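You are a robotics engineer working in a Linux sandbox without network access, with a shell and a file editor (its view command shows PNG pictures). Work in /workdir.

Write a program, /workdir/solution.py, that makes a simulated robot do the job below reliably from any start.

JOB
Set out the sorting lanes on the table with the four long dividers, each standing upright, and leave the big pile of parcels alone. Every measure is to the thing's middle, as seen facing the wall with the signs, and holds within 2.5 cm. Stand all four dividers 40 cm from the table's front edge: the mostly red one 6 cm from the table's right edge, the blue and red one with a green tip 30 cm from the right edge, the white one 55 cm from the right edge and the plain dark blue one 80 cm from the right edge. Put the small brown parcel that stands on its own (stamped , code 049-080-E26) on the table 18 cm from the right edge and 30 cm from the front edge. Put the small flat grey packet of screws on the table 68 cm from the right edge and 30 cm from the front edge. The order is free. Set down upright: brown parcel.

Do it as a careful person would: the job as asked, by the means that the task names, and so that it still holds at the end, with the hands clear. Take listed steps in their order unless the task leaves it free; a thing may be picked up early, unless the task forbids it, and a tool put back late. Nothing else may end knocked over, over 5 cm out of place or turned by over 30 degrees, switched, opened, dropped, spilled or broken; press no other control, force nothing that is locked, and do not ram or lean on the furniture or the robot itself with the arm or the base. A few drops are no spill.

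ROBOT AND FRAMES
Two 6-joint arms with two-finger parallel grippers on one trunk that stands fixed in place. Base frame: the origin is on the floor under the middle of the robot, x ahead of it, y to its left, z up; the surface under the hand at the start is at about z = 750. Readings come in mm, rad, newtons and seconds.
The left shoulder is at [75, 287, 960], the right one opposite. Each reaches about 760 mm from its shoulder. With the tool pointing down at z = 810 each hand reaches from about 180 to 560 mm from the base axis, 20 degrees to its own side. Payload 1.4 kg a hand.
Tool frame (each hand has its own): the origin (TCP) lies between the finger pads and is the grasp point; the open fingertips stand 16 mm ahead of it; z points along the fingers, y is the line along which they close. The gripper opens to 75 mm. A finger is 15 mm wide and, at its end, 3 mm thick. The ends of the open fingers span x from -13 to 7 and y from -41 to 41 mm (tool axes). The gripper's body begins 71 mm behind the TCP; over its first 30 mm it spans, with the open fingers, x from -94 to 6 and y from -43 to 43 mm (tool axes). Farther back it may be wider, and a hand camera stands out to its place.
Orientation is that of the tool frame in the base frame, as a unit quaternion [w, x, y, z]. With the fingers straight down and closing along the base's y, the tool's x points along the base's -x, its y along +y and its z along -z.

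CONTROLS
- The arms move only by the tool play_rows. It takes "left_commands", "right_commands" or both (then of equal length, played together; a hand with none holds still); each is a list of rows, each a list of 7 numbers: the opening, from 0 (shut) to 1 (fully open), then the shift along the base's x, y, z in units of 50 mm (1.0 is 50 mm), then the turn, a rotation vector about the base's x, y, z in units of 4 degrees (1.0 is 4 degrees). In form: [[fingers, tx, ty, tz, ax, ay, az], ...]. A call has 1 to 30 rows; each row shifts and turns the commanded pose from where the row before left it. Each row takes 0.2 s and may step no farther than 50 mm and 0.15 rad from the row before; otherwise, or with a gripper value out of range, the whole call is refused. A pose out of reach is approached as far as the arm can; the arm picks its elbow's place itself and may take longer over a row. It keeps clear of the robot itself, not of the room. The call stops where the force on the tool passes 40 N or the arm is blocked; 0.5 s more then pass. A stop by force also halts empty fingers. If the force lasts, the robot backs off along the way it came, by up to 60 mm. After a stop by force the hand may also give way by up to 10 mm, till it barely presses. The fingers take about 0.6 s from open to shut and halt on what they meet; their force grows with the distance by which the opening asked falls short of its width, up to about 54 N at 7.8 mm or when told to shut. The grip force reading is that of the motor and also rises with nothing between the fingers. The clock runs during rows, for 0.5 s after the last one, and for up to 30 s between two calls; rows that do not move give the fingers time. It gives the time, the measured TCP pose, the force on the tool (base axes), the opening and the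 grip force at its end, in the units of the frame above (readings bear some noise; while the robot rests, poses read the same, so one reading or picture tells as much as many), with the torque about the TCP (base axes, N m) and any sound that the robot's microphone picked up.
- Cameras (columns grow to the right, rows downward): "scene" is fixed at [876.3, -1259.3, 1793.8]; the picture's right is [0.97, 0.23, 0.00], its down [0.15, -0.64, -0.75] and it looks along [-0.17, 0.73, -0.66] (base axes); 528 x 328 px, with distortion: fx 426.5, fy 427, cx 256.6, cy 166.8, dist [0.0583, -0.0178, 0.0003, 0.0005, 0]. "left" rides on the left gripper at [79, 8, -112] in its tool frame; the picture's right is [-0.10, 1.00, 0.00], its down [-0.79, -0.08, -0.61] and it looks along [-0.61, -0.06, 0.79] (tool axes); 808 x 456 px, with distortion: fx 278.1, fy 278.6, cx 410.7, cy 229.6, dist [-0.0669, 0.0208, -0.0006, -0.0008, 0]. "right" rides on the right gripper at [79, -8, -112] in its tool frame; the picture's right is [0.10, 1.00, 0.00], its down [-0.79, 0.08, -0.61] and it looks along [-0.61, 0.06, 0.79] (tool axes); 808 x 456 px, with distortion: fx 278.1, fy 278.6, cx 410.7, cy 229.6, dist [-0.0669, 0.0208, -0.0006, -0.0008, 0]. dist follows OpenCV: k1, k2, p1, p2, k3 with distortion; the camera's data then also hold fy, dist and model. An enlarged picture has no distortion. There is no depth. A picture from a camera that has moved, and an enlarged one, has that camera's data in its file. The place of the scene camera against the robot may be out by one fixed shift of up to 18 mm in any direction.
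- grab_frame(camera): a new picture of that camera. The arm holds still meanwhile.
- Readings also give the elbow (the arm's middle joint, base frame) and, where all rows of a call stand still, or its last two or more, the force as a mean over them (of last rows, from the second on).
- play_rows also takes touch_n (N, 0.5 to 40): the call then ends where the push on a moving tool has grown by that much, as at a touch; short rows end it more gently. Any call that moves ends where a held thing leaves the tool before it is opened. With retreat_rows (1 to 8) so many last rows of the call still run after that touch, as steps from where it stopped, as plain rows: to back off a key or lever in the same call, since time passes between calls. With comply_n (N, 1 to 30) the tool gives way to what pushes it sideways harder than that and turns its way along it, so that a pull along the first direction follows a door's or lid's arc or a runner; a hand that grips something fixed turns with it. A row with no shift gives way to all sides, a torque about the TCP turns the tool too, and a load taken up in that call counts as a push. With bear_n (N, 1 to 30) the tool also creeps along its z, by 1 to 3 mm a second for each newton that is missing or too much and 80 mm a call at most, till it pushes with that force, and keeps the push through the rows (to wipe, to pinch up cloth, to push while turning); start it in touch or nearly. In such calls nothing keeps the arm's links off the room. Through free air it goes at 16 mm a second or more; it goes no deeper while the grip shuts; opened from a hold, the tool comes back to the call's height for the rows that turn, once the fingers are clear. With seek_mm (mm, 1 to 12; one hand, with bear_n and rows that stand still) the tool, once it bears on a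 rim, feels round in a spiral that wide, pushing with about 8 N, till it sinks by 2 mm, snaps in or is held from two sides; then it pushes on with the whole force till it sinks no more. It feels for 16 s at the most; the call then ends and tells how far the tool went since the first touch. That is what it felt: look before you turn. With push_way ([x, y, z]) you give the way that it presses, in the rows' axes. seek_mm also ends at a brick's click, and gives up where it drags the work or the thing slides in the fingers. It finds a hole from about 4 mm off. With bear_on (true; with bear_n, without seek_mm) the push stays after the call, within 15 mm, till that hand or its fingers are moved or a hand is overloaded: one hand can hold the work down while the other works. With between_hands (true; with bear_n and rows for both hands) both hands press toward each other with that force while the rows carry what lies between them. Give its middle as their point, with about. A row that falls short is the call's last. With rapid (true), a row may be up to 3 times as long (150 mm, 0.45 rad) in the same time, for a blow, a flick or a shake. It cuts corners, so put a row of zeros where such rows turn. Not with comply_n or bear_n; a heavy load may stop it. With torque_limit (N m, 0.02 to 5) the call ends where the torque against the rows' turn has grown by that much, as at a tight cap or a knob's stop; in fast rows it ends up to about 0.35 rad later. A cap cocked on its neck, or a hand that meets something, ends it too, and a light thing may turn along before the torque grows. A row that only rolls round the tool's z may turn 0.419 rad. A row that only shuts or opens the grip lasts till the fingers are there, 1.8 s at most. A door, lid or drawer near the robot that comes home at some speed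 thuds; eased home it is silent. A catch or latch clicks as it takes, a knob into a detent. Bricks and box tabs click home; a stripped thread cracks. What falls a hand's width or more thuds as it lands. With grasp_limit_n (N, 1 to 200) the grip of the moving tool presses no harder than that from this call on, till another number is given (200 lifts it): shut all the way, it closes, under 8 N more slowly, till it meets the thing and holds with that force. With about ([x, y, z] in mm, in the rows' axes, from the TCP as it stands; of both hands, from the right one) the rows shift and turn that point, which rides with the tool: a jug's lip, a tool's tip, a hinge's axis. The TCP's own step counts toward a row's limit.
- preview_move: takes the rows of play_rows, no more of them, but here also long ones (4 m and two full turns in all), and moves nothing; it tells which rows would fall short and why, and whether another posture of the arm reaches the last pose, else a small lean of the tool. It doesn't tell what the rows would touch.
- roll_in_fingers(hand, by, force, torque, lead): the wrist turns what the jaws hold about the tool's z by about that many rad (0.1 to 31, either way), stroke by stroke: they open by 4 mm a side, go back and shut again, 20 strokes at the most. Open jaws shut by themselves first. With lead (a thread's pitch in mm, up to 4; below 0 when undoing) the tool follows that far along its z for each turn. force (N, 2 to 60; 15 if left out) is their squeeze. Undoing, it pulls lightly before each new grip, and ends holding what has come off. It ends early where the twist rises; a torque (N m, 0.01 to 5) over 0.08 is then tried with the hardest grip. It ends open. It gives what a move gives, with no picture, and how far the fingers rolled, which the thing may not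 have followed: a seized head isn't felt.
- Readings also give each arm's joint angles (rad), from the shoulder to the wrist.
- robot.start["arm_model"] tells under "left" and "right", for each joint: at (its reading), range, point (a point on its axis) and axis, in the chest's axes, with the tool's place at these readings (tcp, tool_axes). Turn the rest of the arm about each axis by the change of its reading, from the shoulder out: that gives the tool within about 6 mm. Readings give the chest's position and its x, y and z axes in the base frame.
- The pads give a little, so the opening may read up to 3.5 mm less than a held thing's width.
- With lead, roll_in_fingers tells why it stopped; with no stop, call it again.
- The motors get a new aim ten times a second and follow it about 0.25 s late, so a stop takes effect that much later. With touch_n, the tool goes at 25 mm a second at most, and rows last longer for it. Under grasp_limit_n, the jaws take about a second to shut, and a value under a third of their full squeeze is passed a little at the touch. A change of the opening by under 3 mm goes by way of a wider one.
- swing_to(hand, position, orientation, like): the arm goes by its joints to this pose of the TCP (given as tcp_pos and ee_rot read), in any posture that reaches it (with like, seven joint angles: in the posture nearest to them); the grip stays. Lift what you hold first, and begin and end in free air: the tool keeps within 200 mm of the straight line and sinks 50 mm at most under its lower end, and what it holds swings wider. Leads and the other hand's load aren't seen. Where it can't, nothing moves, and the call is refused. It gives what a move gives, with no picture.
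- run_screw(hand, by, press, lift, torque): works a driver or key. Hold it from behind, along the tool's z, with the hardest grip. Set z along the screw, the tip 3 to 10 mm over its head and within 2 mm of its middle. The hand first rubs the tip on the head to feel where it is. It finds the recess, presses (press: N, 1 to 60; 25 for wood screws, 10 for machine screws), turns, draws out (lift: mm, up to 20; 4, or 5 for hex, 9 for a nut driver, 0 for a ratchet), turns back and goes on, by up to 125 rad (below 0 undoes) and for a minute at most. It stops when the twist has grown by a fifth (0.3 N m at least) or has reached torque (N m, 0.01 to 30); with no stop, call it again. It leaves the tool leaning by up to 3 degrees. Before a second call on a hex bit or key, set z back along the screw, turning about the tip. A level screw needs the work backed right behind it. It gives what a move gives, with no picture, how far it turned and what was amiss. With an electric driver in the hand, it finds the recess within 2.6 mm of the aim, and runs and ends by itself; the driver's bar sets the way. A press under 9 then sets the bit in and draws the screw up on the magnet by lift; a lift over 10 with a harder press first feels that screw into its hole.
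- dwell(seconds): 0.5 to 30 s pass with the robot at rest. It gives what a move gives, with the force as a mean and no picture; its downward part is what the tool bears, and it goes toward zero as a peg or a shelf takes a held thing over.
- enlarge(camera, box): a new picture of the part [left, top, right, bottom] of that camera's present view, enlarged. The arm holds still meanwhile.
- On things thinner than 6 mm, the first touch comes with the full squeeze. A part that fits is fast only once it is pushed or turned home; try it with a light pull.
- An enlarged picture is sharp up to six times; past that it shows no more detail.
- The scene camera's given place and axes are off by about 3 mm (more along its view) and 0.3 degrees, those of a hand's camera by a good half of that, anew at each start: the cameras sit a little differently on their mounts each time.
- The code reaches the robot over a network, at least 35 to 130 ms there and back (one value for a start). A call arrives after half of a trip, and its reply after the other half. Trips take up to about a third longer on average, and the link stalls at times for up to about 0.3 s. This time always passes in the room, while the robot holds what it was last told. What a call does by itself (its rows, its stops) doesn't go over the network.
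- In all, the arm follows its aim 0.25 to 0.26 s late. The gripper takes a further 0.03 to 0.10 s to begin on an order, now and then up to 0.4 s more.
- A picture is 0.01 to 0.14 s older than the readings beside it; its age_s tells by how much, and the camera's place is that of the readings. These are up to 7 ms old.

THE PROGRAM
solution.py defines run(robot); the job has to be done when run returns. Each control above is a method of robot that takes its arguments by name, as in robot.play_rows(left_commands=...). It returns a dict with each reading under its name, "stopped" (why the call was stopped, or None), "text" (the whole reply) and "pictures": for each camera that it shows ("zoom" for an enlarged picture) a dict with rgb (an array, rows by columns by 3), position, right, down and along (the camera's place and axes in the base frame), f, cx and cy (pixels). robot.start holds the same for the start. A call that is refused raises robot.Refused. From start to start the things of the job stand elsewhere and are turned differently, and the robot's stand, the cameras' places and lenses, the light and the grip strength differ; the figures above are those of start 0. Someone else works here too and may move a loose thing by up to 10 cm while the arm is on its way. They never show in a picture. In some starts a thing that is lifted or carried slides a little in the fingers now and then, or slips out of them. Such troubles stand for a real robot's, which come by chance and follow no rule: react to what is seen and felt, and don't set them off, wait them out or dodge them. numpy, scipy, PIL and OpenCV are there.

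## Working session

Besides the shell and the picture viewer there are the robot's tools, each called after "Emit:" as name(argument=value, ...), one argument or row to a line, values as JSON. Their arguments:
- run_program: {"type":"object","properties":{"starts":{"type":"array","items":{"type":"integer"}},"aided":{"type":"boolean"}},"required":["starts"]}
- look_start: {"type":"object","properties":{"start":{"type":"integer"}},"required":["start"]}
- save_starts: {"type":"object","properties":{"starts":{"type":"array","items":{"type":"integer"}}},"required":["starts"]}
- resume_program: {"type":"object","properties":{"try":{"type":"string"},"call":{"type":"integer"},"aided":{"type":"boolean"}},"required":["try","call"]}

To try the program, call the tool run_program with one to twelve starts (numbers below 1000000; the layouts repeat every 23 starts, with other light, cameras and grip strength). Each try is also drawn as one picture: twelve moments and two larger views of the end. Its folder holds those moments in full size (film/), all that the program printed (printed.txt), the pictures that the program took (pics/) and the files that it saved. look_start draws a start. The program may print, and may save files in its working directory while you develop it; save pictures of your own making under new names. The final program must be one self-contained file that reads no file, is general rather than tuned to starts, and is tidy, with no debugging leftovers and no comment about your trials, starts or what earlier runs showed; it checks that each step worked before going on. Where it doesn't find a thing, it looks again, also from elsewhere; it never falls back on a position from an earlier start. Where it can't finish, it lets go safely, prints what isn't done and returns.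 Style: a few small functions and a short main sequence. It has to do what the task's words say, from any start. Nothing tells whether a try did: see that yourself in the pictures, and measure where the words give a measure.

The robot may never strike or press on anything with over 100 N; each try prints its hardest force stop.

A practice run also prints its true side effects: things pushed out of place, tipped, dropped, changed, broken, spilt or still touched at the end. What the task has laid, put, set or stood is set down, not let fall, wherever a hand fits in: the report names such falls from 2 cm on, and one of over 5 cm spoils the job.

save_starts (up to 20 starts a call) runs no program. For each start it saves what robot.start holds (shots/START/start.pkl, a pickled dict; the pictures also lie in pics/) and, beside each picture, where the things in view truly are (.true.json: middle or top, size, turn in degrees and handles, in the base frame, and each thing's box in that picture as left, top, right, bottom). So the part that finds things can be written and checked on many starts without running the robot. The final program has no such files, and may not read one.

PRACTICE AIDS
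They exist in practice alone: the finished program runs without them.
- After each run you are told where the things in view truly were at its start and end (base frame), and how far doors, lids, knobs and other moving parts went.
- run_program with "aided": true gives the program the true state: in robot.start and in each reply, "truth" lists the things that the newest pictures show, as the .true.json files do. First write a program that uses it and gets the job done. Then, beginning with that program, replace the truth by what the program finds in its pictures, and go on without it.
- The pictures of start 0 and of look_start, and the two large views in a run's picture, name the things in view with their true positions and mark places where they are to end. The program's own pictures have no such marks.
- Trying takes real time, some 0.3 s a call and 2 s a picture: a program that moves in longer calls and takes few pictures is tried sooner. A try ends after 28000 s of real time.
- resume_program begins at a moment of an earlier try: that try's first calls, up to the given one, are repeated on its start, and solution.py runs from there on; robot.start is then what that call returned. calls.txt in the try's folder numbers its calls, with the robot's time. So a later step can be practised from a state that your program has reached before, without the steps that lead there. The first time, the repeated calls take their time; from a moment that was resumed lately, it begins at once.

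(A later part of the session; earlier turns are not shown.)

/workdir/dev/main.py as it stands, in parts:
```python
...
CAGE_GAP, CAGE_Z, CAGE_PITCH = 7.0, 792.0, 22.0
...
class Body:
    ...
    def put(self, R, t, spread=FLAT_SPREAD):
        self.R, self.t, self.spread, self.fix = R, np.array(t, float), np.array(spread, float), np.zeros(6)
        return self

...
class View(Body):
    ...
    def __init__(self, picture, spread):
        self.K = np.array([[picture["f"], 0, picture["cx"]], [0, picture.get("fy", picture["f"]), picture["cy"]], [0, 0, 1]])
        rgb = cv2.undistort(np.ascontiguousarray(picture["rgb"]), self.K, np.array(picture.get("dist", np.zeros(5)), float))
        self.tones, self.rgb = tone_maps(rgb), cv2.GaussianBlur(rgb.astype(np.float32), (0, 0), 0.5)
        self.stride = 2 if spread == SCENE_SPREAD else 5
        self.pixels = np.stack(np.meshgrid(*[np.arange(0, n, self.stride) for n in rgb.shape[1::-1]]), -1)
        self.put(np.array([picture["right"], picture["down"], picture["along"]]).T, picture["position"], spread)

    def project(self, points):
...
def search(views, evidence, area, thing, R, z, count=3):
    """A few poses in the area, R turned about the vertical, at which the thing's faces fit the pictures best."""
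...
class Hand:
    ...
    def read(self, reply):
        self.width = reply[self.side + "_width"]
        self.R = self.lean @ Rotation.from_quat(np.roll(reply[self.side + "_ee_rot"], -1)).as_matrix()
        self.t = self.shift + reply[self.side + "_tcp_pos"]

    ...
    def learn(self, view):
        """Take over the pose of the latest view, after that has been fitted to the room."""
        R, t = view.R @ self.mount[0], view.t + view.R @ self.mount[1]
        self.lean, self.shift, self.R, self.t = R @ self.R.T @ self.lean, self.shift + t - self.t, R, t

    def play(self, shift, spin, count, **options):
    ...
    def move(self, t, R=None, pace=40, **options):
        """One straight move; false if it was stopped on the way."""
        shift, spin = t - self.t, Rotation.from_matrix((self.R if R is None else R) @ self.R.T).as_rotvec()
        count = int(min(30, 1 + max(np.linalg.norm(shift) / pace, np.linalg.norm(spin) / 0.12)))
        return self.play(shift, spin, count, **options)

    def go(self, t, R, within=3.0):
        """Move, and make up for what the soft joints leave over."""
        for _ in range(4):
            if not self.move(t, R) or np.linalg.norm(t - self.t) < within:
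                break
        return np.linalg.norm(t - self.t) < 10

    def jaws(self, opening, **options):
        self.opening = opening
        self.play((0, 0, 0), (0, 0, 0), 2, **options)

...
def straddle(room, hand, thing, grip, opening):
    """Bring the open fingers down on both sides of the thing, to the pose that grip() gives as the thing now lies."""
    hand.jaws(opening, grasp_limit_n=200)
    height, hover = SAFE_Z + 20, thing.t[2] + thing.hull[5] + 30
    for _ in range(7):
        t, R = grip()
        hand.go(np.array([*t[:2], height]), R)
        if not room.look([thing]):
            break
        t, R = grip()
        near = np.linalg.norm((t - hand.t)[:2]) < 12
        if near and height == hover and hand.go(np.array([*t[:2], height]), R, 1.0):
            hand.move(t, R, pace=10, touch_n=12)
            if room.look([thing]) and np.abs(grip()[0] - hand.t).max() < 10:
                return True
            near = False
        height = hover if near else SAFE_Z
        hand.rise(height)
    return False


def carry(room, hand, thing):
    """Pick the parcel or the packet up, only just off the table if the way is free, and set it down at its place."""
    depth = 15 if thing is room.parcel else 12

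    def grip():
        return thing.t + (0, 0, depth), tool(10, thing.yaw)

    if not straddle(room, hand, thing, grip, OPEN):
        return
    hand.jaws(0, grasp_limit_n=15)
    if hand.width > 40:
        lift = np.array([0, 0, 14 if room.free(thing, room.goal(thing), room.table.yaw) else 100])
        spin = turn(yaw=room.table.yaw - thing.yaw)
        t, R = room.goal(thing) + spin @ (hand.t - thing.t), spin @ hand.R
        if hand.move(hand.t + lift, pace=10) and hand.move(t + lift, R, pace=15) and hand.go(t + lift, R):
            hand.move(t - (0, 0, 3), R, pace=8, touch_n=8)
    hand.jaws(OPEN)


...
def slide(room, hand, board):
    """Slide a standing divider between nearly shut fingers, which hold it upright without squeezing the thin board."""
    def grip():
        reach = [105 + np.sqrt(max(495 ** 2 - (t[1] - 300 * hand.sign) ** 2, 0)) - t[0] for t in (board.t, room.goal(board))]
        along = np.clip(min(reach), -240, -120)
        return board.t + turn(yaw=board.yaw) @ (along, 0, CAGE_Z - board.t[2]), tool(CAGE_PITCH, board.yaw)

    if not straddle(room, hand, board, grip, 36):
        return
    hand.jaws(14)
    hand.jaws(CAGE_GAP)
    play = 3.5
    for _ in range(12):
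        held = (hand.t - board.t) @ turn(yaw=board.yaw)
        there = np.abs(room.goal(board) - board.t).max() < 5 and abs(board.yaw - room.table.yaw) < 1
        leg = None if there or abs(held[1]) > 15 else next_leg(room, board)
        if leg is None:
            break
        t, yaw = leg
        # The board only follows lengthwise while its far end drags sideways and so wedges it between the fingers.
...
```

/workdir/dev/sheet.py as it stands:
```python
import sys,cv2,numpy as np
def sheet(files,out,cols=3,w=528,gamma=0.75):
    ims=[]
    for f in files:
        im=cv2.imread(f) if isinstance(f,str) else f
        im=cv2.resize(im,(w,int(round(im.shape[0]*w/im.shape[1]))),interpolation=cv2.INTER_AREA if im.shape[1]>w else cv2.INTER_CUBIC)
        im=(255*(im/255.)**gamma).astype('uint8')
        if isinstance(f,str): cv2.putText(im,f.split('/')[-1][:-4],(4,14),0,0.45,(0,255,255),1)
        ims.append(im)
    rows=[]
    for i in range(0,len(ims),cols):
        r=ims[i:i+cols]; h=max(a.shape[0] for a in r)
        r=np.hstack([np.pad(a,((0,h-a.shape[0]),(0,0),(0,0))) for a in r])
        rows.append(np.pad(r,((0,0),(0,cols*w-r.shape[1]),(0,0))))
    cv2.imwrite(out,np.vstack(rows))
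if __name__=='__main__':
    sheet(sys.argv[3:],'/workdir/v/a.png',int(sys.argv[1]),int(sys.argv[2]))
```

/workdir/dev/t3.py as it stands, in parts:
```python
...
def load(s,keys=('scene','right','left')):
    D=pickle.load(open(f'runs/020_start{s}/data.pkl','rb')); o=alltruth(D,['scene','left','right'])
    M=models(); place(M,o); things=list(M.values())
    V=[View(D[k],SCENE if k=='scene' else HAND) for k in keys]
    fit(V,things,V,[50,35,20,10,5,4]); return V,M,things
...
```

```bash
cd /workdir && cat dev/wrap.py && cat dev/replay.py && cat dev/viz.py && cat solution.py && ls dev runs
```

```text
"""Debug wrapper: logs what the program does against the truth (aided runs only)."""
import sys,time,pickle,os,traceback; sys.path.insert(0,'/workdir/dev')
import numpy as np, cv2
import main
from main import *
np.set_printoptions(precision=0,suppress=True,linewidth=200)
LOG=None; TRUTH={}; N=[0]
def log(*a): print(*a,file=LOG,flush=True)
class Proxy:
    def __init__(s,r): s.r=r; s.start=r.start; s.Refused=r.Refused; s.pics={}
    def __getattr__(s,k):
        f=getattr(s.r,k)
        def g(**kw):
            rep=f(**kw); N[0]+=1
            if k=='grab_frame':
                s.pics[kw['camera']]=rep['pictures'][kw['camera']]
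                TRUTH[kw['camera']]=rep.get('truth') or []
            elif rep.get('stopped'): log('      STOP',N[0],rep['stopped'])
            if k!='grab_frame':
                s.last=rep
                for l in rep['text'].split('\n'):
                    if 'sound' in l.lower() or 'heard' in l.lower(): log('      SOUND',l)
            return rep
        return g
def true(thing):
    key={'parcel':'parcel','packet':'screw packet','green-tipped divider':'green-tipped divider'}.get(thing.name,'divider')
    c=[t for T in TRUTH.values() for t in T if t['name']==key and 'centre' in t]
    return min(c,key=lambda t:np.linalg.norm(t['centre']-thing.t)) if c else None
def desc(room,t):
    tr=true(t); s=f"{t.name[:5]} {t.t} {t.yaw:.1f} sh{getattr(t,'share',0):.2f}{'' if t.found else ' LOST'}{'' if t.upright else ' LYING'}"
    if tr: s+=f" e{t.t-room.off-tr['centre']} ey{(t.yaw-tr['yaw']-(90 if t.mirrored else 0)+90)%180-90:.1f} tilt{tr['tilt']}"
    return s
def patch(obj,name,after=None,before=None):
    f=getattr(obj,name)
    def g(*a,**k):
        if before: before(*a,**k)
        r=f(*a,**k)
        if after: after(r,*a,**k)
        return r
    setattr(obj,name,g)
def a_survey(r,room):
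    room.off=np.zeros(3); e=[t.t-true(t)['centre'] for t in room.things if true(t)]
    if e: room.off=np.median(e,0)*[1,1,0]
    log('survey table',room.table.t,f'{room.table.yaw:.2f}','off',room.off); [log('  ',desc(room,t)) for t in room.things]
def hd(h):
    y=heading(h.R[:,1])%180-90; return f"{h.side[0]} {np.array2string(h.t,precision=1)} y{y:.1f} w{h.width:.1f}"
def state(room):
    return dict(things=[(t.found,t.R,t.t,t.spread) for t in [room.table]+room.things],scene=(room.scene.R,room.scene.t),off=room.off,
      hands=[{k:v for k,v in vars(h).items() if k!='robot'} for h in room.hands])
BEFORE=[None]
def b_look(room,things): BEFORE[0]=state(room)
def a_look(r,room,things):
    os.makedirs('looks',exist_ok=True)
    pickle.dump(dict(BEFORE[0],focus=[room.things.index(t) for t in things],pics=room.robot.pics,truth=TRUTH,after=state(room)),open(f'looks/{N[0]:03d}.pkl','wb'))
    if len(things)==1:
        h=min(room.hands,key=lambda h:h.t[2]); log(f'  look#{N[0]}',desc(room,things[0]),'|',hd(h),'sh',h.shift)
    else:
        log(f'look#{N[0]}', ' '.join(f"{t.name[:3]}{(room.goal(t)-t.t)[:2]}{'' if t.found else 'LOST'}{'' if t.upright else 'LYING'}" for t in things))
        for t in things:
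            tr=true(t)
            if tr and np.abs(t.t-room.off-tr['centre']).max()>7: log('   BAD',desc(room,t))
def a_move(r,h,t,R=None,*a,**k):
    if VERBOSE or 'touch_n' in k: log('    move',np.array(t),'err',np.array2string(h.t-t,precision=1),k,'F',np.array(h.robot.last[h.side+'_wrist_force']))
VERBOSE=False
def run(robot,body=None):
    global LOG; LOG=open('log.txt','w'); t0=time.time()
    patch(Room,'survey',a_survey); patch(Room,'look',a_look,b_look); patch(Hand,'move',a_move)
    patch(Hand,'jaws',lambda r,h,o,**k: o<30 and log('    jaws',o,'->',hd(h)))
    for n in ('slide','carry','stand_up'):
        if hasattr(main,n): patch(main,n,before=lambda room,hand,thing,n=n: log(n.upper(),thing.name,hand.side,'goal',room.goal(thing)))
    try: (body or main.run)(Proxy(robot))
    except Exception: log(traceback.format_exc()); raise
    log(f'done {time.time()-t0:.0f}s')
import sys,pickle,glob; sys.path.insert(0,'/workdir/dev')
import wrap,main
from main import *
from viz import *
from sheet import sheet
class Fake:
    def __init__(s,D): s.D=D; s.start={f'{k}_{n}':v for k in('left','right') for n,v in dict(width=75,ee_rot=[1,0,0,0],tcp_pos=[0,0,0]).items()}
    def grab_frame(s,camera): return dict(pictures={camera:s.D['pics'][camera]})
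def restore(f,after=False):
    D=pickle.load(open(f,'rb')); room=Room(Fake(D)); S=D['after'] if after else D
    for t,(fd,*p) in zip([room.table]+room.things,S['things']): t.put(*p).found=fd
    room.scene=Body().put(*S['scene']); room.off=D['off']
    for h,v in zip(room.hands,S['hands']): vars(h).update(v)
    wrap.TRUTH.clear(); wrap.TRUTH.update(D['truth'])
    return room,[room.things[i] for i in D['focus']]
def dots(v,things,reach=3):
    im=rgb(v)
    for t in things:
        P,n,f=match_edges(v,things,t,reach)
        for a,b in zip(v.project(P)[0],f):
            cv2.line(im,tuple(np.round(a).astype(int)),tuple(np.round(b).astype(int)),(255,0,255),1); cv2.circle(im,tuple(np.round(a).astype(int)),2,(0,255,0),-1)
    return im
if __name__=='__main__':
    room,focus=restore(sys.argv[1]); ims=[]; f0=main.fit; k=int(sys.argv[2])
    def fit(views,things,free,reaches):
        if len(free)==1 and free[0] in things: return f0(views,things,free,reaches)
        for r in reaches:
            ims.append(dots(views[k],things,r)); f0(views,things,free,[r])
            print(r,[ (v.fix[:3].round(),np.degrees(v.fix[3:]).round(1).tolist()) for v in free if v not in things],[wrap.desc(room,t) for t in focus[:1]])
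    main.fit=fit; room.look(focus); [print(wrap.desc(room,t)) for t in focus]
    sheet(ims[:6],'v/a.png',3,640,1)
import cv2,numpy as np
PAL=np.array([(90,170,210),(0,0,255),(255,60,0),(0,200,0),(255,255,255),(60,60,60),(20,70,120),(128,0,128),(128,128,0)],np.float32)
def rgb(v,s=1): return cv2.resize((255*(v.rgb[...,::-1]/255.)**.7).astype('uint8'),None,fx=s,fy=s,interpolation=cv2.INTER_CUBIC)
def tones(v,s=1): return cv2.resize((v.tones@PAL[:7]).astype('uint8'),None,fx=s,fy=s,interpolation=cv2.INTER_NEAREST)
def wire(im,v,things,s=1):
    for t in things:
        if not hasattr(t,'R'): continue
        for b in t.boxes(t.local(v.t)):
            if b[6]==8 and t.name!='plate': continue
            L=b[:6].reshape(3,2); V=np.array([[L[0,i],L[1,j],L[2,k]] for i in (0,1) for j in (0,1) for k in (0,1)])@t.R.T+t.t
            for i in range(8):
                for m in (1,2,4):
                    if not i&m:
                        uv,d=v.project(np.linspace(V[i],V[i|m],40)); uv=uv[(d>30)&(np.abs(uv).max(1)<3000)]
                        if len(uv)>1: cv2.polylines(im,[np.round(((uv+.5)*s-.5)*16).astype(np.int32)],False,(0,255,0) if t.name not in('table','plate') else (255,255,0),1,cv2.LINE_AA,4)
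    return im
import sys; sys.path.insert(0,"/workdir/dev")
from wrap import run
dev:
__pycache__
cam.py
cls.py
cnt
collect1.py
collect2.py
colstat.py
kin.py
main.py
mot.py
p1.py
replay.py
see.py
see_old.py
sheet.py
t1.py
t2.py
t3.py
t4.py
t5.py
t6.py
t7.py
t8.py
t9.py
viz.py
wrap.py

runs:
003_start4
005_start0
006_start0
007_start0
007_start23
007_start46
007_start69
007_start92
008_start0
008_start115
008_start23
008_start46
008_start69
008_start92
009_start0
009_start115
009_start23
009_start46
009_start69
009_start92
010_start46
011_start0
011_start23
012_start0
012_start23
013_start23
014_start0
014_start115
014_start23
014_start46
014_start69
014_start92
015_start23
016_start0
016_start23
016_start46
016_start69
017_start0
017_start115
017_start23
017_start46
017_start69
017_start92
018_start0
018_start23
018_start46
019_start0
019_start115
019_start23
019_start46
019_start69
019_start92
020_start0
020_start1
020_start10
020_start11
020_start2
020_start3
020_start4
020_start5
020_start6
020_start7
020_start8
020_start9
021_start2
021_start6
022_start2
023_start0
023_start1
023_start10
023_start11
023_start2
023_start3
023_start4
023_start5
023_start6
023_start7
023_start8
023_start9
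024_start12
024_start19
024_start20
024_start21
024_start22
024_start27
024_start36
024_start44
024_start58
024_start73
025_start0
026_start0
```

```bash
cd /workdir && ls runs/026_start0/looks; cat runs/026_start0/log.txt | cut -c1-200; python3 - <<'E'
import pickle,glob,numpy as np
for f in sorted(glob.glob('runs/026_start0/looks/*.pkl')):
    D=pickle.load(open(f,'rb'))
    print(f[-7:],[np.abs(h['lean']@h['lean'].T-np.eye(3)).max().round(5) for h in D['after']['hands']])
E
```

```text
017.pkl
023.pkl
031.pkl
036.pkl
043.pkl
051.pkl
057.pkl
survey table [ 169. -560.  750.] 0.11 off [-2.  1.  0.]
   green [ 630. -134.  786.] 0.0 sh0.87 e[0. 0. 0.] ey0.0 tilt0
   red d [ 685. -331.  786.] 0.0 sh0.73 e[ 2.  0. -0.] ey0.0 tilt0
   blue  [655. 401. 786.] -0.0 sh0.82 e[-1. -1.  0.] ey-0.0 tilt0
   white [631.  60. 786.] 0.0 sh0.89 e[-0. -0.  0.] ey0.0 tilt0
   parce [ 346. -260.  790.] 2.4 sh0.68 e[-2. -1. -0.] ey2.4 tilt0
   packe [309. 255. 758.] -10.3 sh0.80 e[ 0.  0. -0.] ey-0.3 tilt0
SLIDE red divider right goal [ 568. -499.  786.]
  look#17 red d [ 685. -331.  786.] -0.0 sh0.80 e[2. 0. 0.] ey-0.0 tilt0 | r [ 562.  -331.2  892.9] y0.8 w35.9 sh [-7.  0. -3.]
  look#23 red d [ 685. -331.  786.] -0.0 sh0.80 e[2. 0. 0.] ey-0.0 tilt0 | r [ 564.7 -332.2  851. ] y-0.4 w35.9 sh [-8. -1. -3.]
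    move [ 565. -331.  792.] err [ 6.3 -0.4 15.6] {'pace': 10, 'touch_n': 12} F [ 5. -1.  1.]
  look#31 red d [ 685. -331.  786.] 0.0 sh0.74 e[2. 0. 0.] ey0.0 tilt0 | r [ 571.8 -331.6  807.5] y0.0 w35.9 sh [-8. -2. -3.]
  look#36 red d [ 685. -331.  786.] -0.0 sh0.80 e[2. 0. 0.] ey-0.0 tilt0 | r [ 565.9 -332.7  872. ] y1.0 w35.9 sh [-7. -4. -4.]
  look#43 red d [ 685. -331.  786.] -0.1 sh0.71 e[2. 0. 0.] ey-0.1 tilt0 | r [ 565.1 -341.5  850.3] y4.8 w35.9 sh [ -8. -15. -10.]
    move [ 565. -331.  792.] err [ 2.2 -0.8  7.8] {'pace': 10, 'touch_n': 12} F [-0. -1.  2.]
  look#51 red d [ 685. -331.  786.] -0.1 sh0.46 e[2. 0. 0.] ey-0.1 tilt0 | r [ 587.  -424.1  745.2] y17.4 w35.9 sh [  12. -108.  -64.]
  look#57 red d [ 685. -331.  786.] -0.1 sh0.38 LOST e[2. 0. 0.] ey-0.1 tilt0 | r [ 4933.8 -9015.2 -5892.3] y26.9 w35.9 sh [ 4383. -8793. -6832.]
Traceback (most recent call last):
  File "/workdir/dev/wrap.py", line 71, in run
    try: (body or main.run)(Proxy(robot))
         ~~~~~~~~~~~~~~~~~~^^^^^^^^^^^^^^
  File "/workdir/dev/main.py", line 567, in run
    hand.rise()
    ~~~~~~~~~^^
  File "/workdir/dev/main.py", line 334, in rise
    self.move(np.array([*self.t[:2], z]), pace=25)
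    ~~~~~~~~~^^^^^^^^^^^^^^^^^^^^^^^^^^^^^^^^^^^^^
  File "/workdir/dev/wrap.py", line 37, in g
    r=f(*a,**k)
  File "/workdir/dev/main.py", line 319, in move
    return self.play(shift, spin, count, **options)
           ~~~~~~~~~^^^^^^^^^^^^^^^^^^^^^^^^^^^^^^^
  File "/workdir/dev/main.py", line 311, in play
    reply = self.robot.play_rows(**{self.side + "_commands": [[float(value) for value in row]] * count}, **options)
  File "/workdir/dev/wrap.py", line 14, in g
    rep=f(**kw); N[0]+=1
Refused: row 1 steps farther than a row can; nothing moved

017.pkl [np.float64(0.00074), np.float64(0.00092)]
023.pkl [np.float64(0.00385), np.float64(0.00402)]
031.pkl [np.float64(0.01933), np.float64(0.01692)]
036.pkl [np.float64(0.09783), np.float64(0.06999)]
043.pkl [np.float64(0.55054), np.float64(0.27198)]
051.pkl [np.float64(14.42946), np.float64(1.04464)]
057.pkl [np.float64(10431094.29427), np.float64(19.98807)]
```

```bash
cd /workdir && python3 - <<'E'
s=open('dev/main.py').read()
s=s.replace('''        self.put(np.array([picture["right"], picture["down"], picture["along"]]).T, picture["position"], spread)
''','''        axes = np.array([picture["right"], picture["down"], picture["along"]]).T
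        self.put(Rotation.from_matrix(axes).as_matrix(), picture["position"], spread)
''')
s=s.replace('''        self.lean, self.shift, self.R, self.t = R @ self.R.T @ self.lean, self.shift + t - self.t, R, t
''','''        self.lean = Rotation.from_matrix(R @ self.R.T @ self.lean).as_matrix()
        self.shift, self.R, self.t = self.shift + t - self.t, Rotation.from_matrix(R).as_matrix(), t
''')
s=s.replace('''    def go(self, t, R, within=3.0):
        """Move, and make up for what the soft joints leave over."""
        for _ in range(4):
            if not self.move(t, R) or''','''    def go(self, t, R, within=3.0, **options):
        """Move, and make up for what the soft joints leave over."""
        for _ in range(4):
            if not self.move(t, R, **options) or''')
s=s.replace("            hand.move(t, R, pace=10, touch_n=12)\n","            hand.go(t, R, pace=10, touch_n=12)\n")
open('dev/main.py','w').write(s)
E
```

```text
(no output)
```

Emit:
run_program(
  starts=[0],
  aided=true,
)

```text
start 0: the program ran to its end; ended at 386 s after 377 calls; force stops 0; side effects: none; picture: runs/027_start0/film.png
truly, at the start (base frame, mm): divider middle [685.0, -332.0, 786.0], turned -90.0 degrees; sorting table top [795.0, -50.0, 750.0], turned -90.0 degrees; parcel middle [350.0, -260.0, 790.0], turned 0.0 degrees; green-tipped divider middle [632.0, -135.0, 786.0], turned -90.0 degrees; divider middle [633.0, 59.0, 786.0], turned -90.0 degrees; screw packet middle [311.0, 254.0, 758.0], turned -10.0 degrees; divider middle [658.0, 401.0, 786.0], turned -90.0 degrees
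truly, at the end (base frame, mm): divider middle [573.0, -502.0, 786.0], turned -89.0 degrees; sorting table top [795.0, -50.0, 750.0], turned -90.0 degrees; parcel middle [475.0, -374.0, 790.0], turned -1.0 degrees; green-tipped divider middle [569.0, -257.0, 786.0], turned -90.0 degrees; divider middle [567.0, -10.0, 786.0], turned -90.0 degrees; screw packet middle [313.0, 182.0, 758.0], turned -14.0 degrees; divider middle [571.0, 240.0, 786.0], turned -90.0 degrees
Not done: the packet is not at its place.
```

```bash
cd /workdir && cat runs/027_start0/log.txt | cut -c1-170
```

```text
survey table [ 169. -559.  750.] 0.13 off [-2.  1.  0.]
   green [ 630. -134.  786.] 0.0 sh0.87 e[0. 0. 0.] ey0.0 tilt0
   red d [ 685. -331.  786.] 0.0 sh0.74 e[ 2.  0. -0.] ey0.0 tilt0
   blue  [655. 402. 786.] -0.0 sh0.82 e[-1. -1.  0.] ey-0.0 tilt0
   white [631.  60. 786.] 0.0 sh0.89 e[-0. -0.  0.] ey0.0 tilt0
   parce [ 346. -260.  790.] 2.4 sh0.67 e[-2. -1. -0.] ey2.4 tilt0
   packe [309. 255. 758.] -10.2 sh0.79 e[ 0.  0. -0.] ey-0.2 tilt0
SLIDE red divider right goal [ 568. -499.  786.]
  look#17 red d [ 685. -331.  786.] -0.0 sh0.80 e[2. 0. 0.] ey-0.0 tilt0 | r [ 560.1 -330.2  890.6] y1.0 w35.9 sh [-7.  1. -2.]
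  look#24 red d [ 685. -331.  786.] -0.0 sh0.79 e[2. 0. 0.] ey-0.0 tilt0 | r [ 564.  -332.4  847.7] y-0.4 w35.9 sh [-8.  1. -3.]
    move [ 565. -331.  792.] err [ 2.  -0.  10.4] {'pace': 10, 'touch_n': 12} F [-2.  1.  2.]
    move [ 565. -331.  792.] err [-1.2  1.2 -1.9] {'pace': 10, 'touch_n': 12} F [-7.  0.  2.]
  look#33 red d [ 685. -331.  786.] -0.0 sh0.74 e[2. 0. 0.] ey-0.0 tilt0 | r [ 563.2 -329.7  791.1] y-0.1 w35.9 sh [-8.  0. -2.]
    jaws 14 -> r [ 563.2 -330.1  791.2] y-0.2 w14.0
    jaws 7.0 -> r [ 563.1 -330.9  790.9] y-0.2 w5.9
  look#40 red d [ 649. -385.  786.] -1.1 sh0.85 e[1. 0. 0.] ey-0.1 tilt0 | r [ 525.4 -382.5  784. ] y-3.5 w6.2 sh [-7.  3. -2.]
  look#45 red d [ 607. -437.  786.] -0.1 sh0.66 e[ 2.  4. -5.] ey-0.1 tilt2 | r [ 483.5 -439.6  790.1] y-2.8 w6.2 sh [-5.  7. -1.]
  look#50 red d [ 571. -493.  786.] 0.1 sh0.65 e[ 2.  4. -5.] ey-0.9 tilt2 | r [ 446.6 -495.2  792.7] y-2.6 w6.2 sh [-5.  9. -1.]
  look#55 red d [ 573. -500.  786.] 0.7 sh0.82 e[2. 1. 0.] ey-0.3 tilt1 | r [ 448.  -501.5  796.7] y-1.9 w5.9 sh [-6.  8. -2.]
look#64 gre[ -63. -125.] red[-2.  2.] blu[ -88. -160.] whi[-64. -68.] par[ 122. -120.] pac[ 158. -133.]
CARRY parcel right goal [ 468. -379.  790.]
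  look#70 parce [ 346. -260.  790.] 2.3 sh0.69 e[-2. -1. -0.] ey2.3 tilt0 | r [ 343.7 -262.5  894.2] y2.4 w74.9 sh [-4. -2. -1.]
  look#74 parce [ 346. -260.  790.] 2.3 sh0.66 e[-2. -1. -0.] ey2.3 tilt0 | r [ 346.8 -260.1  862.1] y2.8 w74.9 sh [-4. -3. -1.]
    move [ 346. -260.  805.] err [5.6 0.9 5.7] {'pace': 10, 'touch_n': 12} F [1. 1. 2.]
    move [ 346. -260.  805.] err [-0.4  1.3  0.6] {'pace': 10, 'touch_n': 12} F [ 2. -0.  2.]
  look#83 parce [ 346. -260.  790.] 1.8 sh0.53 e[-2. -1. -0.] ey1.8 tilt0 | r [ 346.3 -258.4  806.1] y2.5 w74.9 sh [-4. -3. -0.]
    jaws 0 -> r [ 346.3 -258.8  806. ] y2.5 w68.2
    move [ 468. -377.  803.] err [ 2.3 -1.8  4. ] {'pace': 8, 'touch_n': 8} F [ 1.  1. -0.]
look#97 gre[ -62. -125.] red[-2.  2.] blu[ -88. -160.] whi[-64. -68.] par[-4. -6.] pac[ 158. -132.]
SLIDE green-tipped divider right goal [ 568. -259.  786.]
  look#104 green [ 630. -134.  786.] 0.1 sh0.84 e[ 0. -1.  0.] ey0.1 tilt0 | r [ 508.7 -138.6  892.4] y0.7 w35.9 sh [-5. -5. -3.]
  look#108 green [ 631. -134.  786.] 0.1 sh0.83 e[ 1. -0.  0.] ey0.1 tilt0 | r [ 508.1 -137.3  853.2] y0.3 w35.9 sh [-6. -7. -3.]
    move [ 511. -135.  792.] err [1.8 0.5 3.9] {'pace': 10, 'touch_n': 12} F [1. 0. 1.]
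    move [ 511. -135.  792.] err [-0.6 -0.9 -1.9] {'pace': 10, 'touch_n': 12} F [-8. -3.  2.]
  look#117 green [ 630. -135.  786.] 0.1 sh0.78 e[ 0. -1.  0.] ey0.1 tilt0 | r [ 509.5 -135.9  789.8] y0.1 w35.9 sh [-6. -8. -3.]
    jaws 14 -> r [ 508.8 -135.8  788.8] y0.5 w14.0
    jaws 7.0 -> r [ 508.8 -135.8  788.8] y0.4 w5.9
  look#124 green [ 596. -196.  786.] -0.6 sh0.87 e[ 1. -0.  0.] ey0.4 tilt0 | r [ 473.3 -195.1  783.7] y-3.6 w6.2 sh [-6. -5. -3.]
  look#129 green [ 569. -255.  786.] 0.8 sh0.76 e[ 1.  1. -7.] ey0.8 tilt2 | r [ 446.7 -257.   793.1] y-3.1 w6.2 sh [-6. -3. -3.]
look#138 gre[ 1. -3.] red[-3.  2.] blu[ -87. -159.] whi[-63. -68.] par[-4. -6.] pac[ 158. -131.]
SLIDE white divider left goal [567.  -9. 786.]
  look#144 white [631.  60. 786.] 0.1 sh0.85 e[-0. -0.  0.] ey0.1 tilt0 | l [511.6  58.2 897.3] y1.2 w35.9 sh [-2.  1. -4.]
  look#150 white [631.  60. 786.] 0.1 sh0.85 e[-0. -0.  0.] ey0.1 tilt0 | l [509.6  57.  851.2] y-0.5 w35.9 sh [-3. -1. -4.]
    move [511.  59. 792.] err [ 3.3 -3.  11.4] {'pace': 10, 'touch_n': 12} F [-1.  1.  2.]
    move [511.  59. 792.] err [ 0.3  0.1 -0.7] {'pace': 10, 'touch_n': 12} F [-6.  3.  1.]
  look#159 white [631.  60. 786.] 0.1 sh0.86 e[-0. -0.  0.] ey0.1 tilt0 | l [511.5  60.1 792.1] y0.7 w35.9 sh [-3. -0. -3.]
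    jaws 14 -> l [512.3  60.1 792.3] y0.7 w14.0
    jaws 7.0 -> l [511.8  60.1 791.5] y0.6 w5.9
  look#166 white [591.  13. 786.] -0.7 sh0.87 e[ 0. -0.  0.] ey0.3 tilt0 | l [467.3  14.8 783.3] y-3.3 w6.2 sh [-2.  2. -4.]
  look#171 white [563.  -8. 786.] -0.0 sh0.86 e[-2.  1.  0.] ey-0.0 tilt0 | l [442.2  -7.8 790. ] y-2.7 w5.9 sh [-0.  3. -4.]
look#180 gre[ 0. -3.] red[-2.  2.] blu[ -88. -159.] whi[1. 0.] par[-3. -7.] pac[ 158. -132.]
CARRY packet left goal [467. 121. 758.]
  look#185 packe [309. 253. 758.] -10.4 sh0.84 e[ 0. -2. -0.] ey-0.4 tilt0 | l [308.1 254.2 896.6] y-10.5 w74.9 sh [-0.  1. -5.]
  look#192 packe [308. 253. 758.] -9.9 sh0.85 e[-1. -2. -0.] ey0.1 tilt0 | l [308.7 252.1 788.1] y-10.5 w74.9 sh [-1.  1. -4.]
    move [308. 253. 770.] err [ 2.2 -0.9  5. ] {'pace': 10, 'touch_n': 12} F [ 1. -0.  2.]
    move [308. 253. 770.] err [-3.2  0.4 -2.6] {'pace': 10, 'touch_n': 12} F [-3.  0.  1.]
    move [308. 253. 770.] err [ 0.  -0.8 -0.8] {'pace': 10, 'touch_n': 12} F [ 2.  1. -2.]
  look#202 packe [308. 252. 758.] -9.1 sh0.85 e[-1. -3. -0.] ey0.9 tilt0 | l [308.1 251.4 769.6] y-10.0 w74.9 sh [-1.  1. -3.]
    jaws 0 -> l [313.3 250.2 778.4] y-9.5 w0.0
look#212 gre[-0. -3.] red[-2.  2.] blu[ -88. -160.] whi[2. 0.] par[-3. -7.] pac[159. -97.]
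CARRY packet left goal [467. 121. 758.]
  look#218 packe [308. 218. 758.] -10.1 sh0.86 e[-0. -1. -0.] ey-0.1 tilt0 | l [308.1 217.8 895.2] y-9.4 w74.9 sh [ 0.  2. -4.]
  look#222 packe [308. 217. 758.] -9.8 sh0.88 e[-0. -2. -0.] ey0.2 tilt0 | l [311.3 218.  789.5] y-10.4 w74.9 sh [ 1.  2. -4.]
    move [308. 217. 770.] err [ 5.4 -1.5  5.1] {'pace': 10, 'touch_n': 12} F [ 3. -0. -0.]
    move [308. 217. 770.] err [-0.4  0.7 -0.2] {'pace': 10, 'touch_n': 12} F [-3.  1.  2.]
  look#231 packe [308. 218. 758.] -9.9 sh0.85 e[-0. -2. -0.] ey0.1 tilt0 | l [307.7 218.  769.8] y-9.9 w74.9 sh [ 2.  2. -4.]
    jaws 0 -> l [308.2 214.6 778. ] y-10.2 w9.0
look#241 gre[ 0. -3.] red[-2.  2.] blu[ -88. -160.] whi[2. 0.] par[-4. -7.] pac[161. -65.]
CARRY packet left goal [467. 121. 758.]
  look#247 packe [306. 186. 758.] -10.9 sh0.86 e[ 0. -2. -0.] ey0.1 tilt0 | l [308.7 186.4 895.2] y-10.8 w74.5 sh [ 1.  2. -5.]
  look#254 packe [306. 186. 758.] -10.7 sh0.88 e[ 0. -2. -0.] ey0.3 tilt0 | l [306.  187.4 786.9] y-11.4 w74.5 sh [ 2.  1. -4.]
    move [306. 186. 770.] err [ 2.3 -1.9  4.4] {'pace': 10, 'touch_n': 12} F [1. 0. 0.]
    move [306. 186. 770.] err [-0.8 -0.8 -0.4] {'pace': 10, 'touch_n': 12} F [-2.  3.  3.]
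  look#261 packe [306. 186. 758.] -10.6 sh0.86 e[ 0. -2. -0.] ey0.4 tilt0 | l [306.1 186.  769.9] y-10.3 w74.5 sh [ 3.  2. -4.]
    jaws 0 -> l [309.1 184.1 778.1] y-10.2 w0.0
look#271 gre[ 0. -3.] red[-2.  2.] blu[ -88. -159.] whi[2. 0.] par[-4. -6.] pac[151. -94.]
CARRY packet left goal [467. 121. 758.]
  look#277 packe [316. 215. 758.] -12.5 sh0.86 e[ 1. -2. -0.] ey0.5 tilt0 | l [317.5 214.5 895.8] y-11.9 w74.9 sh [ 1.  2. -5.]
  look#283 packe [316. 215. 758.] -12.2 sh0.88 e[ 1. -2. -0.] ey0.8 tilt0 | l [316.4 215.6 786.9] y-12.7 w74.9 sh [ 2.  2. -4.]
    move [316. 215. 770.] err [ 2.7 -1.1  5.1] {'pace': 10, 'touch_n': 12} F [-3.  1.  3.]
    move [316. 215. 770.] err [ 0.6 -1.2  0.2] {'pace': 10, 'touch_n': 12} F [ 1. -0.  2.]
  look#289 packe [316. 215. 758.] -12.4 sh0.86 e[ 1. -2. -0.] ey0.6 tilt0 | l [317.1 213.8 770.5] y-12.2 w74.9 sh [ 3.  1. -4.]
    jaws 0 -> l [318.3 211.5 778.1] y-12.5 w5.5
look#299 gre[ 0. -3.] red[-2.  2.] blu[ -88. -159.] whi[2. 0.] par[-4. -6.] pac[155. -61.]
SLIDE blue divider left goal [567. 241. 786.]
  look#305 blue  [654. 402. 786.] -0.0 sh0.86 e[-2. -1.  0.] ey-0.0 tilt0 | l [535.2 397.9 896.5] y1.0 w35.9 sh [-2. -1. -5.]
  look#311 blue  [654. 401. 786.] -0.0 sh0.82 e[-2. -1.  0.] ey-0.0 tilt0 | l [533.7 402.2 850.2] y-0.1 w35.9 sh [-2. -1. -5.]
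    move [534. 401. 792.] err [ 4.4  2.  15. ] {'pace': 10, 'touch_n': 12} F [-0.  0.  2.]
    move [534. 401. 792.] err [-1.8  0.3 -3.5] {'pace': 10, 'touch_n': 12} F [-4. -1.  1.]
    move [534. 401. 792.] err [-0.2 -1.4 -1.9] {'pace': 10, 'touch_n': 12} F [-6. -0.  0.]
  look#321 blue  [654. 401. 786.] 0.0 sh0.77 e[-2. -1.  0.] ey0.0 tilt0 | l [533.6 399.7 790.3] y-0.0 w35.9 sh [-2. -1. -5.]
    jaws 14 -> l [533.9 399.9 790. ] y-0.0 w14.0
    jaws 7.0 -> l [534.  399.9 790.1] y-0.0 w8.2
  look#328 blue  [636. 330. 786.] -3.6 sh0.81 e[-2. -1.  0.] ey0.4 tilt0 | l [498.7 337.5 785.5] y-3.6 w7.4 sh [-2. -0. -5.]
  look#333 blue  [616. 283. 786.] 2.3 sh0.80 e[-2. -1.  0.] ey0.3 tilt0 | l [453.3 275.8 793.6] y-1.7 w7.4 sh [-2.  1. -4.]
  look#338 blue  [591. 234. 786.] -3.2 sh0.82 e[-1. -0.  0.] ey-0.2 tilt0 | l [407.7 242.2 794.1] y-3.5 w7.4 sh [ 1.  1. -4.]
  look#343 blue  [589. 230. 786.] -2.7 sh0.88 e[-1. -1.  0.] ey0.3 tilt0 | l [386.3 239.  792.6] y1.5 w7.4 sh [ 1.  1. -4.]
  look#348 blue  [579. 258. 786.] 5.0 sh0.82 e[-3. -2.  0.] ey-0.0 tilt0 | l [365.9 239.8 792. ] y4.4 w7.4 sh [ 3.  2. -3.]
  look#353 blue  [577. 260. 786.] 4.7 sh0.88 e[-3. -1.  0.] ey-0.3 tilt0 | l [354.5 242.2 792.8] y-1.0 w7.4 sh [ 3.  2. -3.]
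  look#358 blue  [569. 218. 786.] -5.8 sh0.82 e[-1. -1.  0.] ey0.2 tilt0 | l [343.5 240.  791.5] y-5.5 w6.2 sh [ 1.  0. -4.]
  look#363 blue  [568. 230. 786.] -2.9 sh0.88 e[-2. -2.  0.] ey0.1 tilt1 | l [341.2 240.9 792.1] y1.1 w6.2 sh [ 1.  1. -4.]
  look#368 blue  [568. 241. 786.] 0.1 sh0.88 e[-1. -1.  0.] ey0.1 tilt1 | l [339.9 240.2 792.3] y4.4 w6.2 sh [ 1.  2. -4.]
look#377 gre[ 0. -3.] red[-2.  2.] blu[-1.  2.] whi[1. 0.] par[-3. -6.] pac[154. -61.]
done 992s
```

```bash
cd /workdir && ls runs/027_start0/pics | grep png | sed -n 55,75p; sed -n 196,206p runs/027_start0/calls.txt | cut -c1-250; cat dev/sheet.py; python3 - <<'E'
import pickle
D=pickle.load(open('runs/027_start0/looks/202.pkl','rb'))
for t in D['truth']['left']: print(t)
E
```

```text
136_left.png
137_scene.png
140_right.png
141_left.png
142_scene.png
150_right.png
151_left.png
152_scene.png
157_right.png
158_left.png
159_scene.png
163_right.png
164_left.png
165_scene.png
173_right.png
174_left.png
175_scene.png
180_right.png
181_left.png
182_scene.png
185_right.png
196 203.9 s play_rows
197 205.2 s play_rows
198 206.1 s play_rows
199 206.9 s play_rows
200 207.0 s grab_frame
201 207.2 s grab_frame
202 207.4 s grab_frame
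203 214.0 s play_rows
204 215.4 s play_rows
205 216.8 s play_rows
206 217.8 s play_rows
import sys,cv2,numpy as np
def sheet(files,out,cols=3,w=528,gamma=0.75):
    ims=[]
    for f in files:
        im=cv2.imread(f) if isinstance(f,str) else f
        im=cv2.resize(im,(w,int(round(im.shape[0]*w/im.shape[1]))),interpolation=cv2.INTER_AREA if im.shape[1]>w else cv2.INTER_CUBIC)
        im=(255*(im/255.)**gamma).astype('uint8')
        if isinstance(f,str): cv2.putText(im,f.split('/')[-1][:-4],(4,14),0,0.45,(0,255,255),1)
        ims.append(im)
    rows=[]
    for i in range(0,len(ims),cols):
        r=ims[i:i+cols]; h=max(a.shape[0] for a in r)
        r=np.hstack([np.pad(a,((0,h-a.shape[0]),(0,0),(0,0))) for a in r])
        rows.append(np.pad(r,((0,0),(0,cols*w-r.shape[1]),(0,0))))
    cv2.imwrite(out,np.vstack(rows))
if __name__=='__main__':
    sheet(sys.argv[3:],'/workdir/v/a.png',int(sys.argv[1]),int(sys.argv[2]))
{'name': 'divider', 'centre': [573.0, -502.0, 786.0], 'size': [42.0, 732.0, 72.0], 'yaw': -89.0, 'tilt': 0, 'foot_top_z': [750.0, 822.0]}
{'name': 'sorting table', 'top': [795.0, -50.0, 750.0], 'size': [960.0, 710.0], 'yaw': -90.0}
{'name': 'parcel', 'centre': [475.0, -374.0, 790.0], 'size': [130.0, 68.0, 80.0], 'yaw': -1.0, 'tilt': 0, 'foot_top_z': [750.0, 830.0]}
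{'name': 'green-tipped divider', 'centre': [569.0, -257.0, 786.0], 'size': [42.0, 732.0, 72.0], 'yaw': -90.0, 'tilt': 0, 'foot_top_z': [750.0, 822.0]}
{'name': 'divider', 'centre': [567.0, -10.0, 786.0], 'size': [42.0, 732.0, 72.0], 'yaw': -90.0, 'tilt': 0, 'foot_top_z': [750.0, 822.0]}
{'name': 'screw packet', 'centre': [311.0, 254.0, 758.0], 'size': [80.0, 60.0, 16.0], 'yaw': -10.0, 'tilt': 0, 'foot_top_z': [750.0, 766.0]}
{'name': 'divider', 'centre': [658.0, 401.0, 786.0], 'size': [42.0, 732.0, 72.0], 'yaw': -90.0, 'tilt': 0, 'foot_top_z': [750.0, 822.0]}
```

```bash
cd /workdir && ls runs/027_start0/pics | grep left.png | sed -n 26,40p | tr '\n' ' '; P=runs/027_start0/pics; L=($(ls $P | grep left.png | sed -n 28,31p)); python3 - <<'E'
import pickle,cv2,sys
sys.path.insert(0,'dev')
from sheet import sheet
ims=[]
for n in (192,202,231,261):
    D=pickle.load(open(f'runs/027_start0/looks/{n}.pkl','rb'))
    ims.append(D['pics']['left']['rgb'][100:400,200:620,::-1].copy())
sheet(ims,'v/a.png',2,700)
E
```

```text
186_left.png 195_left.png 201_left.png 208_left.png 218_left.png 229_left.png 235_left.png 239_left.png 248_left.png 259_left.png 265_left.png 272_left.png 279_left.png 289_left.png 295_left.png 
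```

View /workdir/v/a.png

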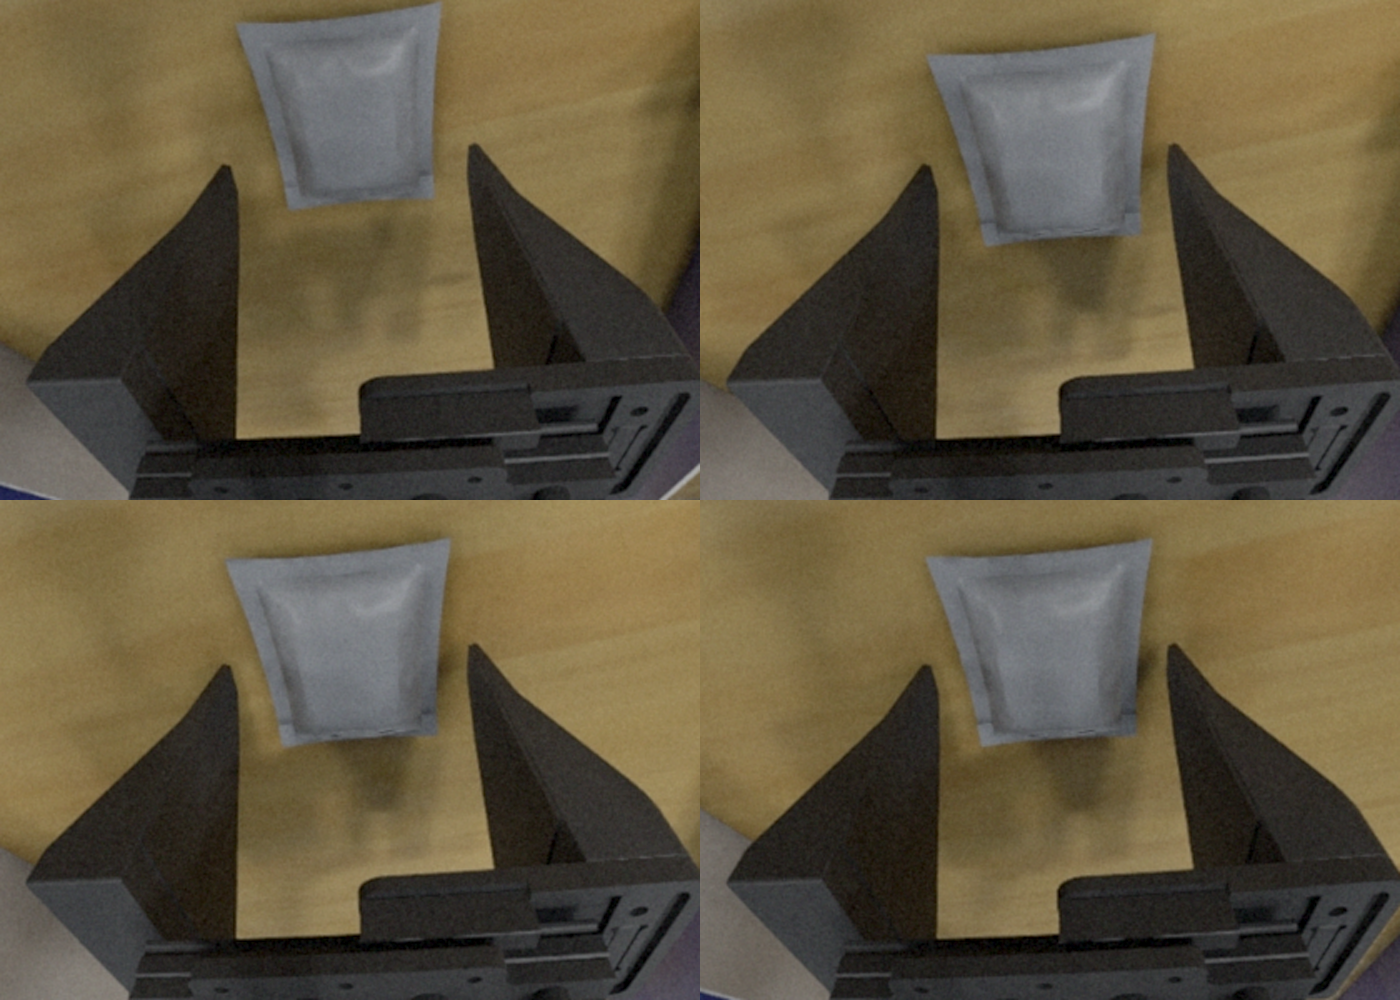

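```bash
cd /workdir && nproc && python3 - <<'E'
s=open('dev/main.py').read()
s=s.replace('''    hand.jaws(0, grasp_limit_n=15)
    if hand.width > 40:''','''    if thing is room.packet:
        # The fingertips must get under the bag's seam, so they go down to the table.
        hand.move(hand.t - (0, 0, 16), pace=4, touch_n=8)
    hand.jaws(0, grasp_limit_n=18)
    if hand.width > 30:''')
s=s.replace('''    hand.jaws(14)
    hand.jaws(CAGE_GAP)
    play = 3.5''','''    for _ in range(3):
        hand.jaws(14)
        hand.jaws(CAGE_GAP)
        if hand.width < CAGE_GAP:
            break
    play = 3.5''')
open('dev/main.py','w').write(s)
E
cat > dev/brief.py <<'E'
"""Short digest of a run's log."""
import sys,re,glob
for d in sorted(glob.glob(f'/workdir/runs/{sys.argv[1]}_start*'),key=lambda d:int(d.split('start')[-1])):
    try: L=open(d+'/log.txt').read().split('\n')
    except OSError: continue
    out=[];n=0
    for l in L:
        if re.match('SLIDE|CARRY|STAND',l):
            if out: out[-1]+=f':{n}'
            out.append(l.split()[0][:2].lower()+'-'+l.split()[1][:4]);n=0
        elif l.startswith('  look'): n+=1
    if out: out[-1]+=f':{n}'
    odd=[l.strip()[:110] for l in L if re.search('STOP|SOUND|BAD|LOST|Error|Refused',l) and 'touch' not in l]
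    print(d.split('/')[-1],' '.join(out),L[-2][:20]); [print('     ',o) for o in odd[:int(sys.argv[2]) if len(sys.argv)>2 else 4]]
E
```

```text
2
```

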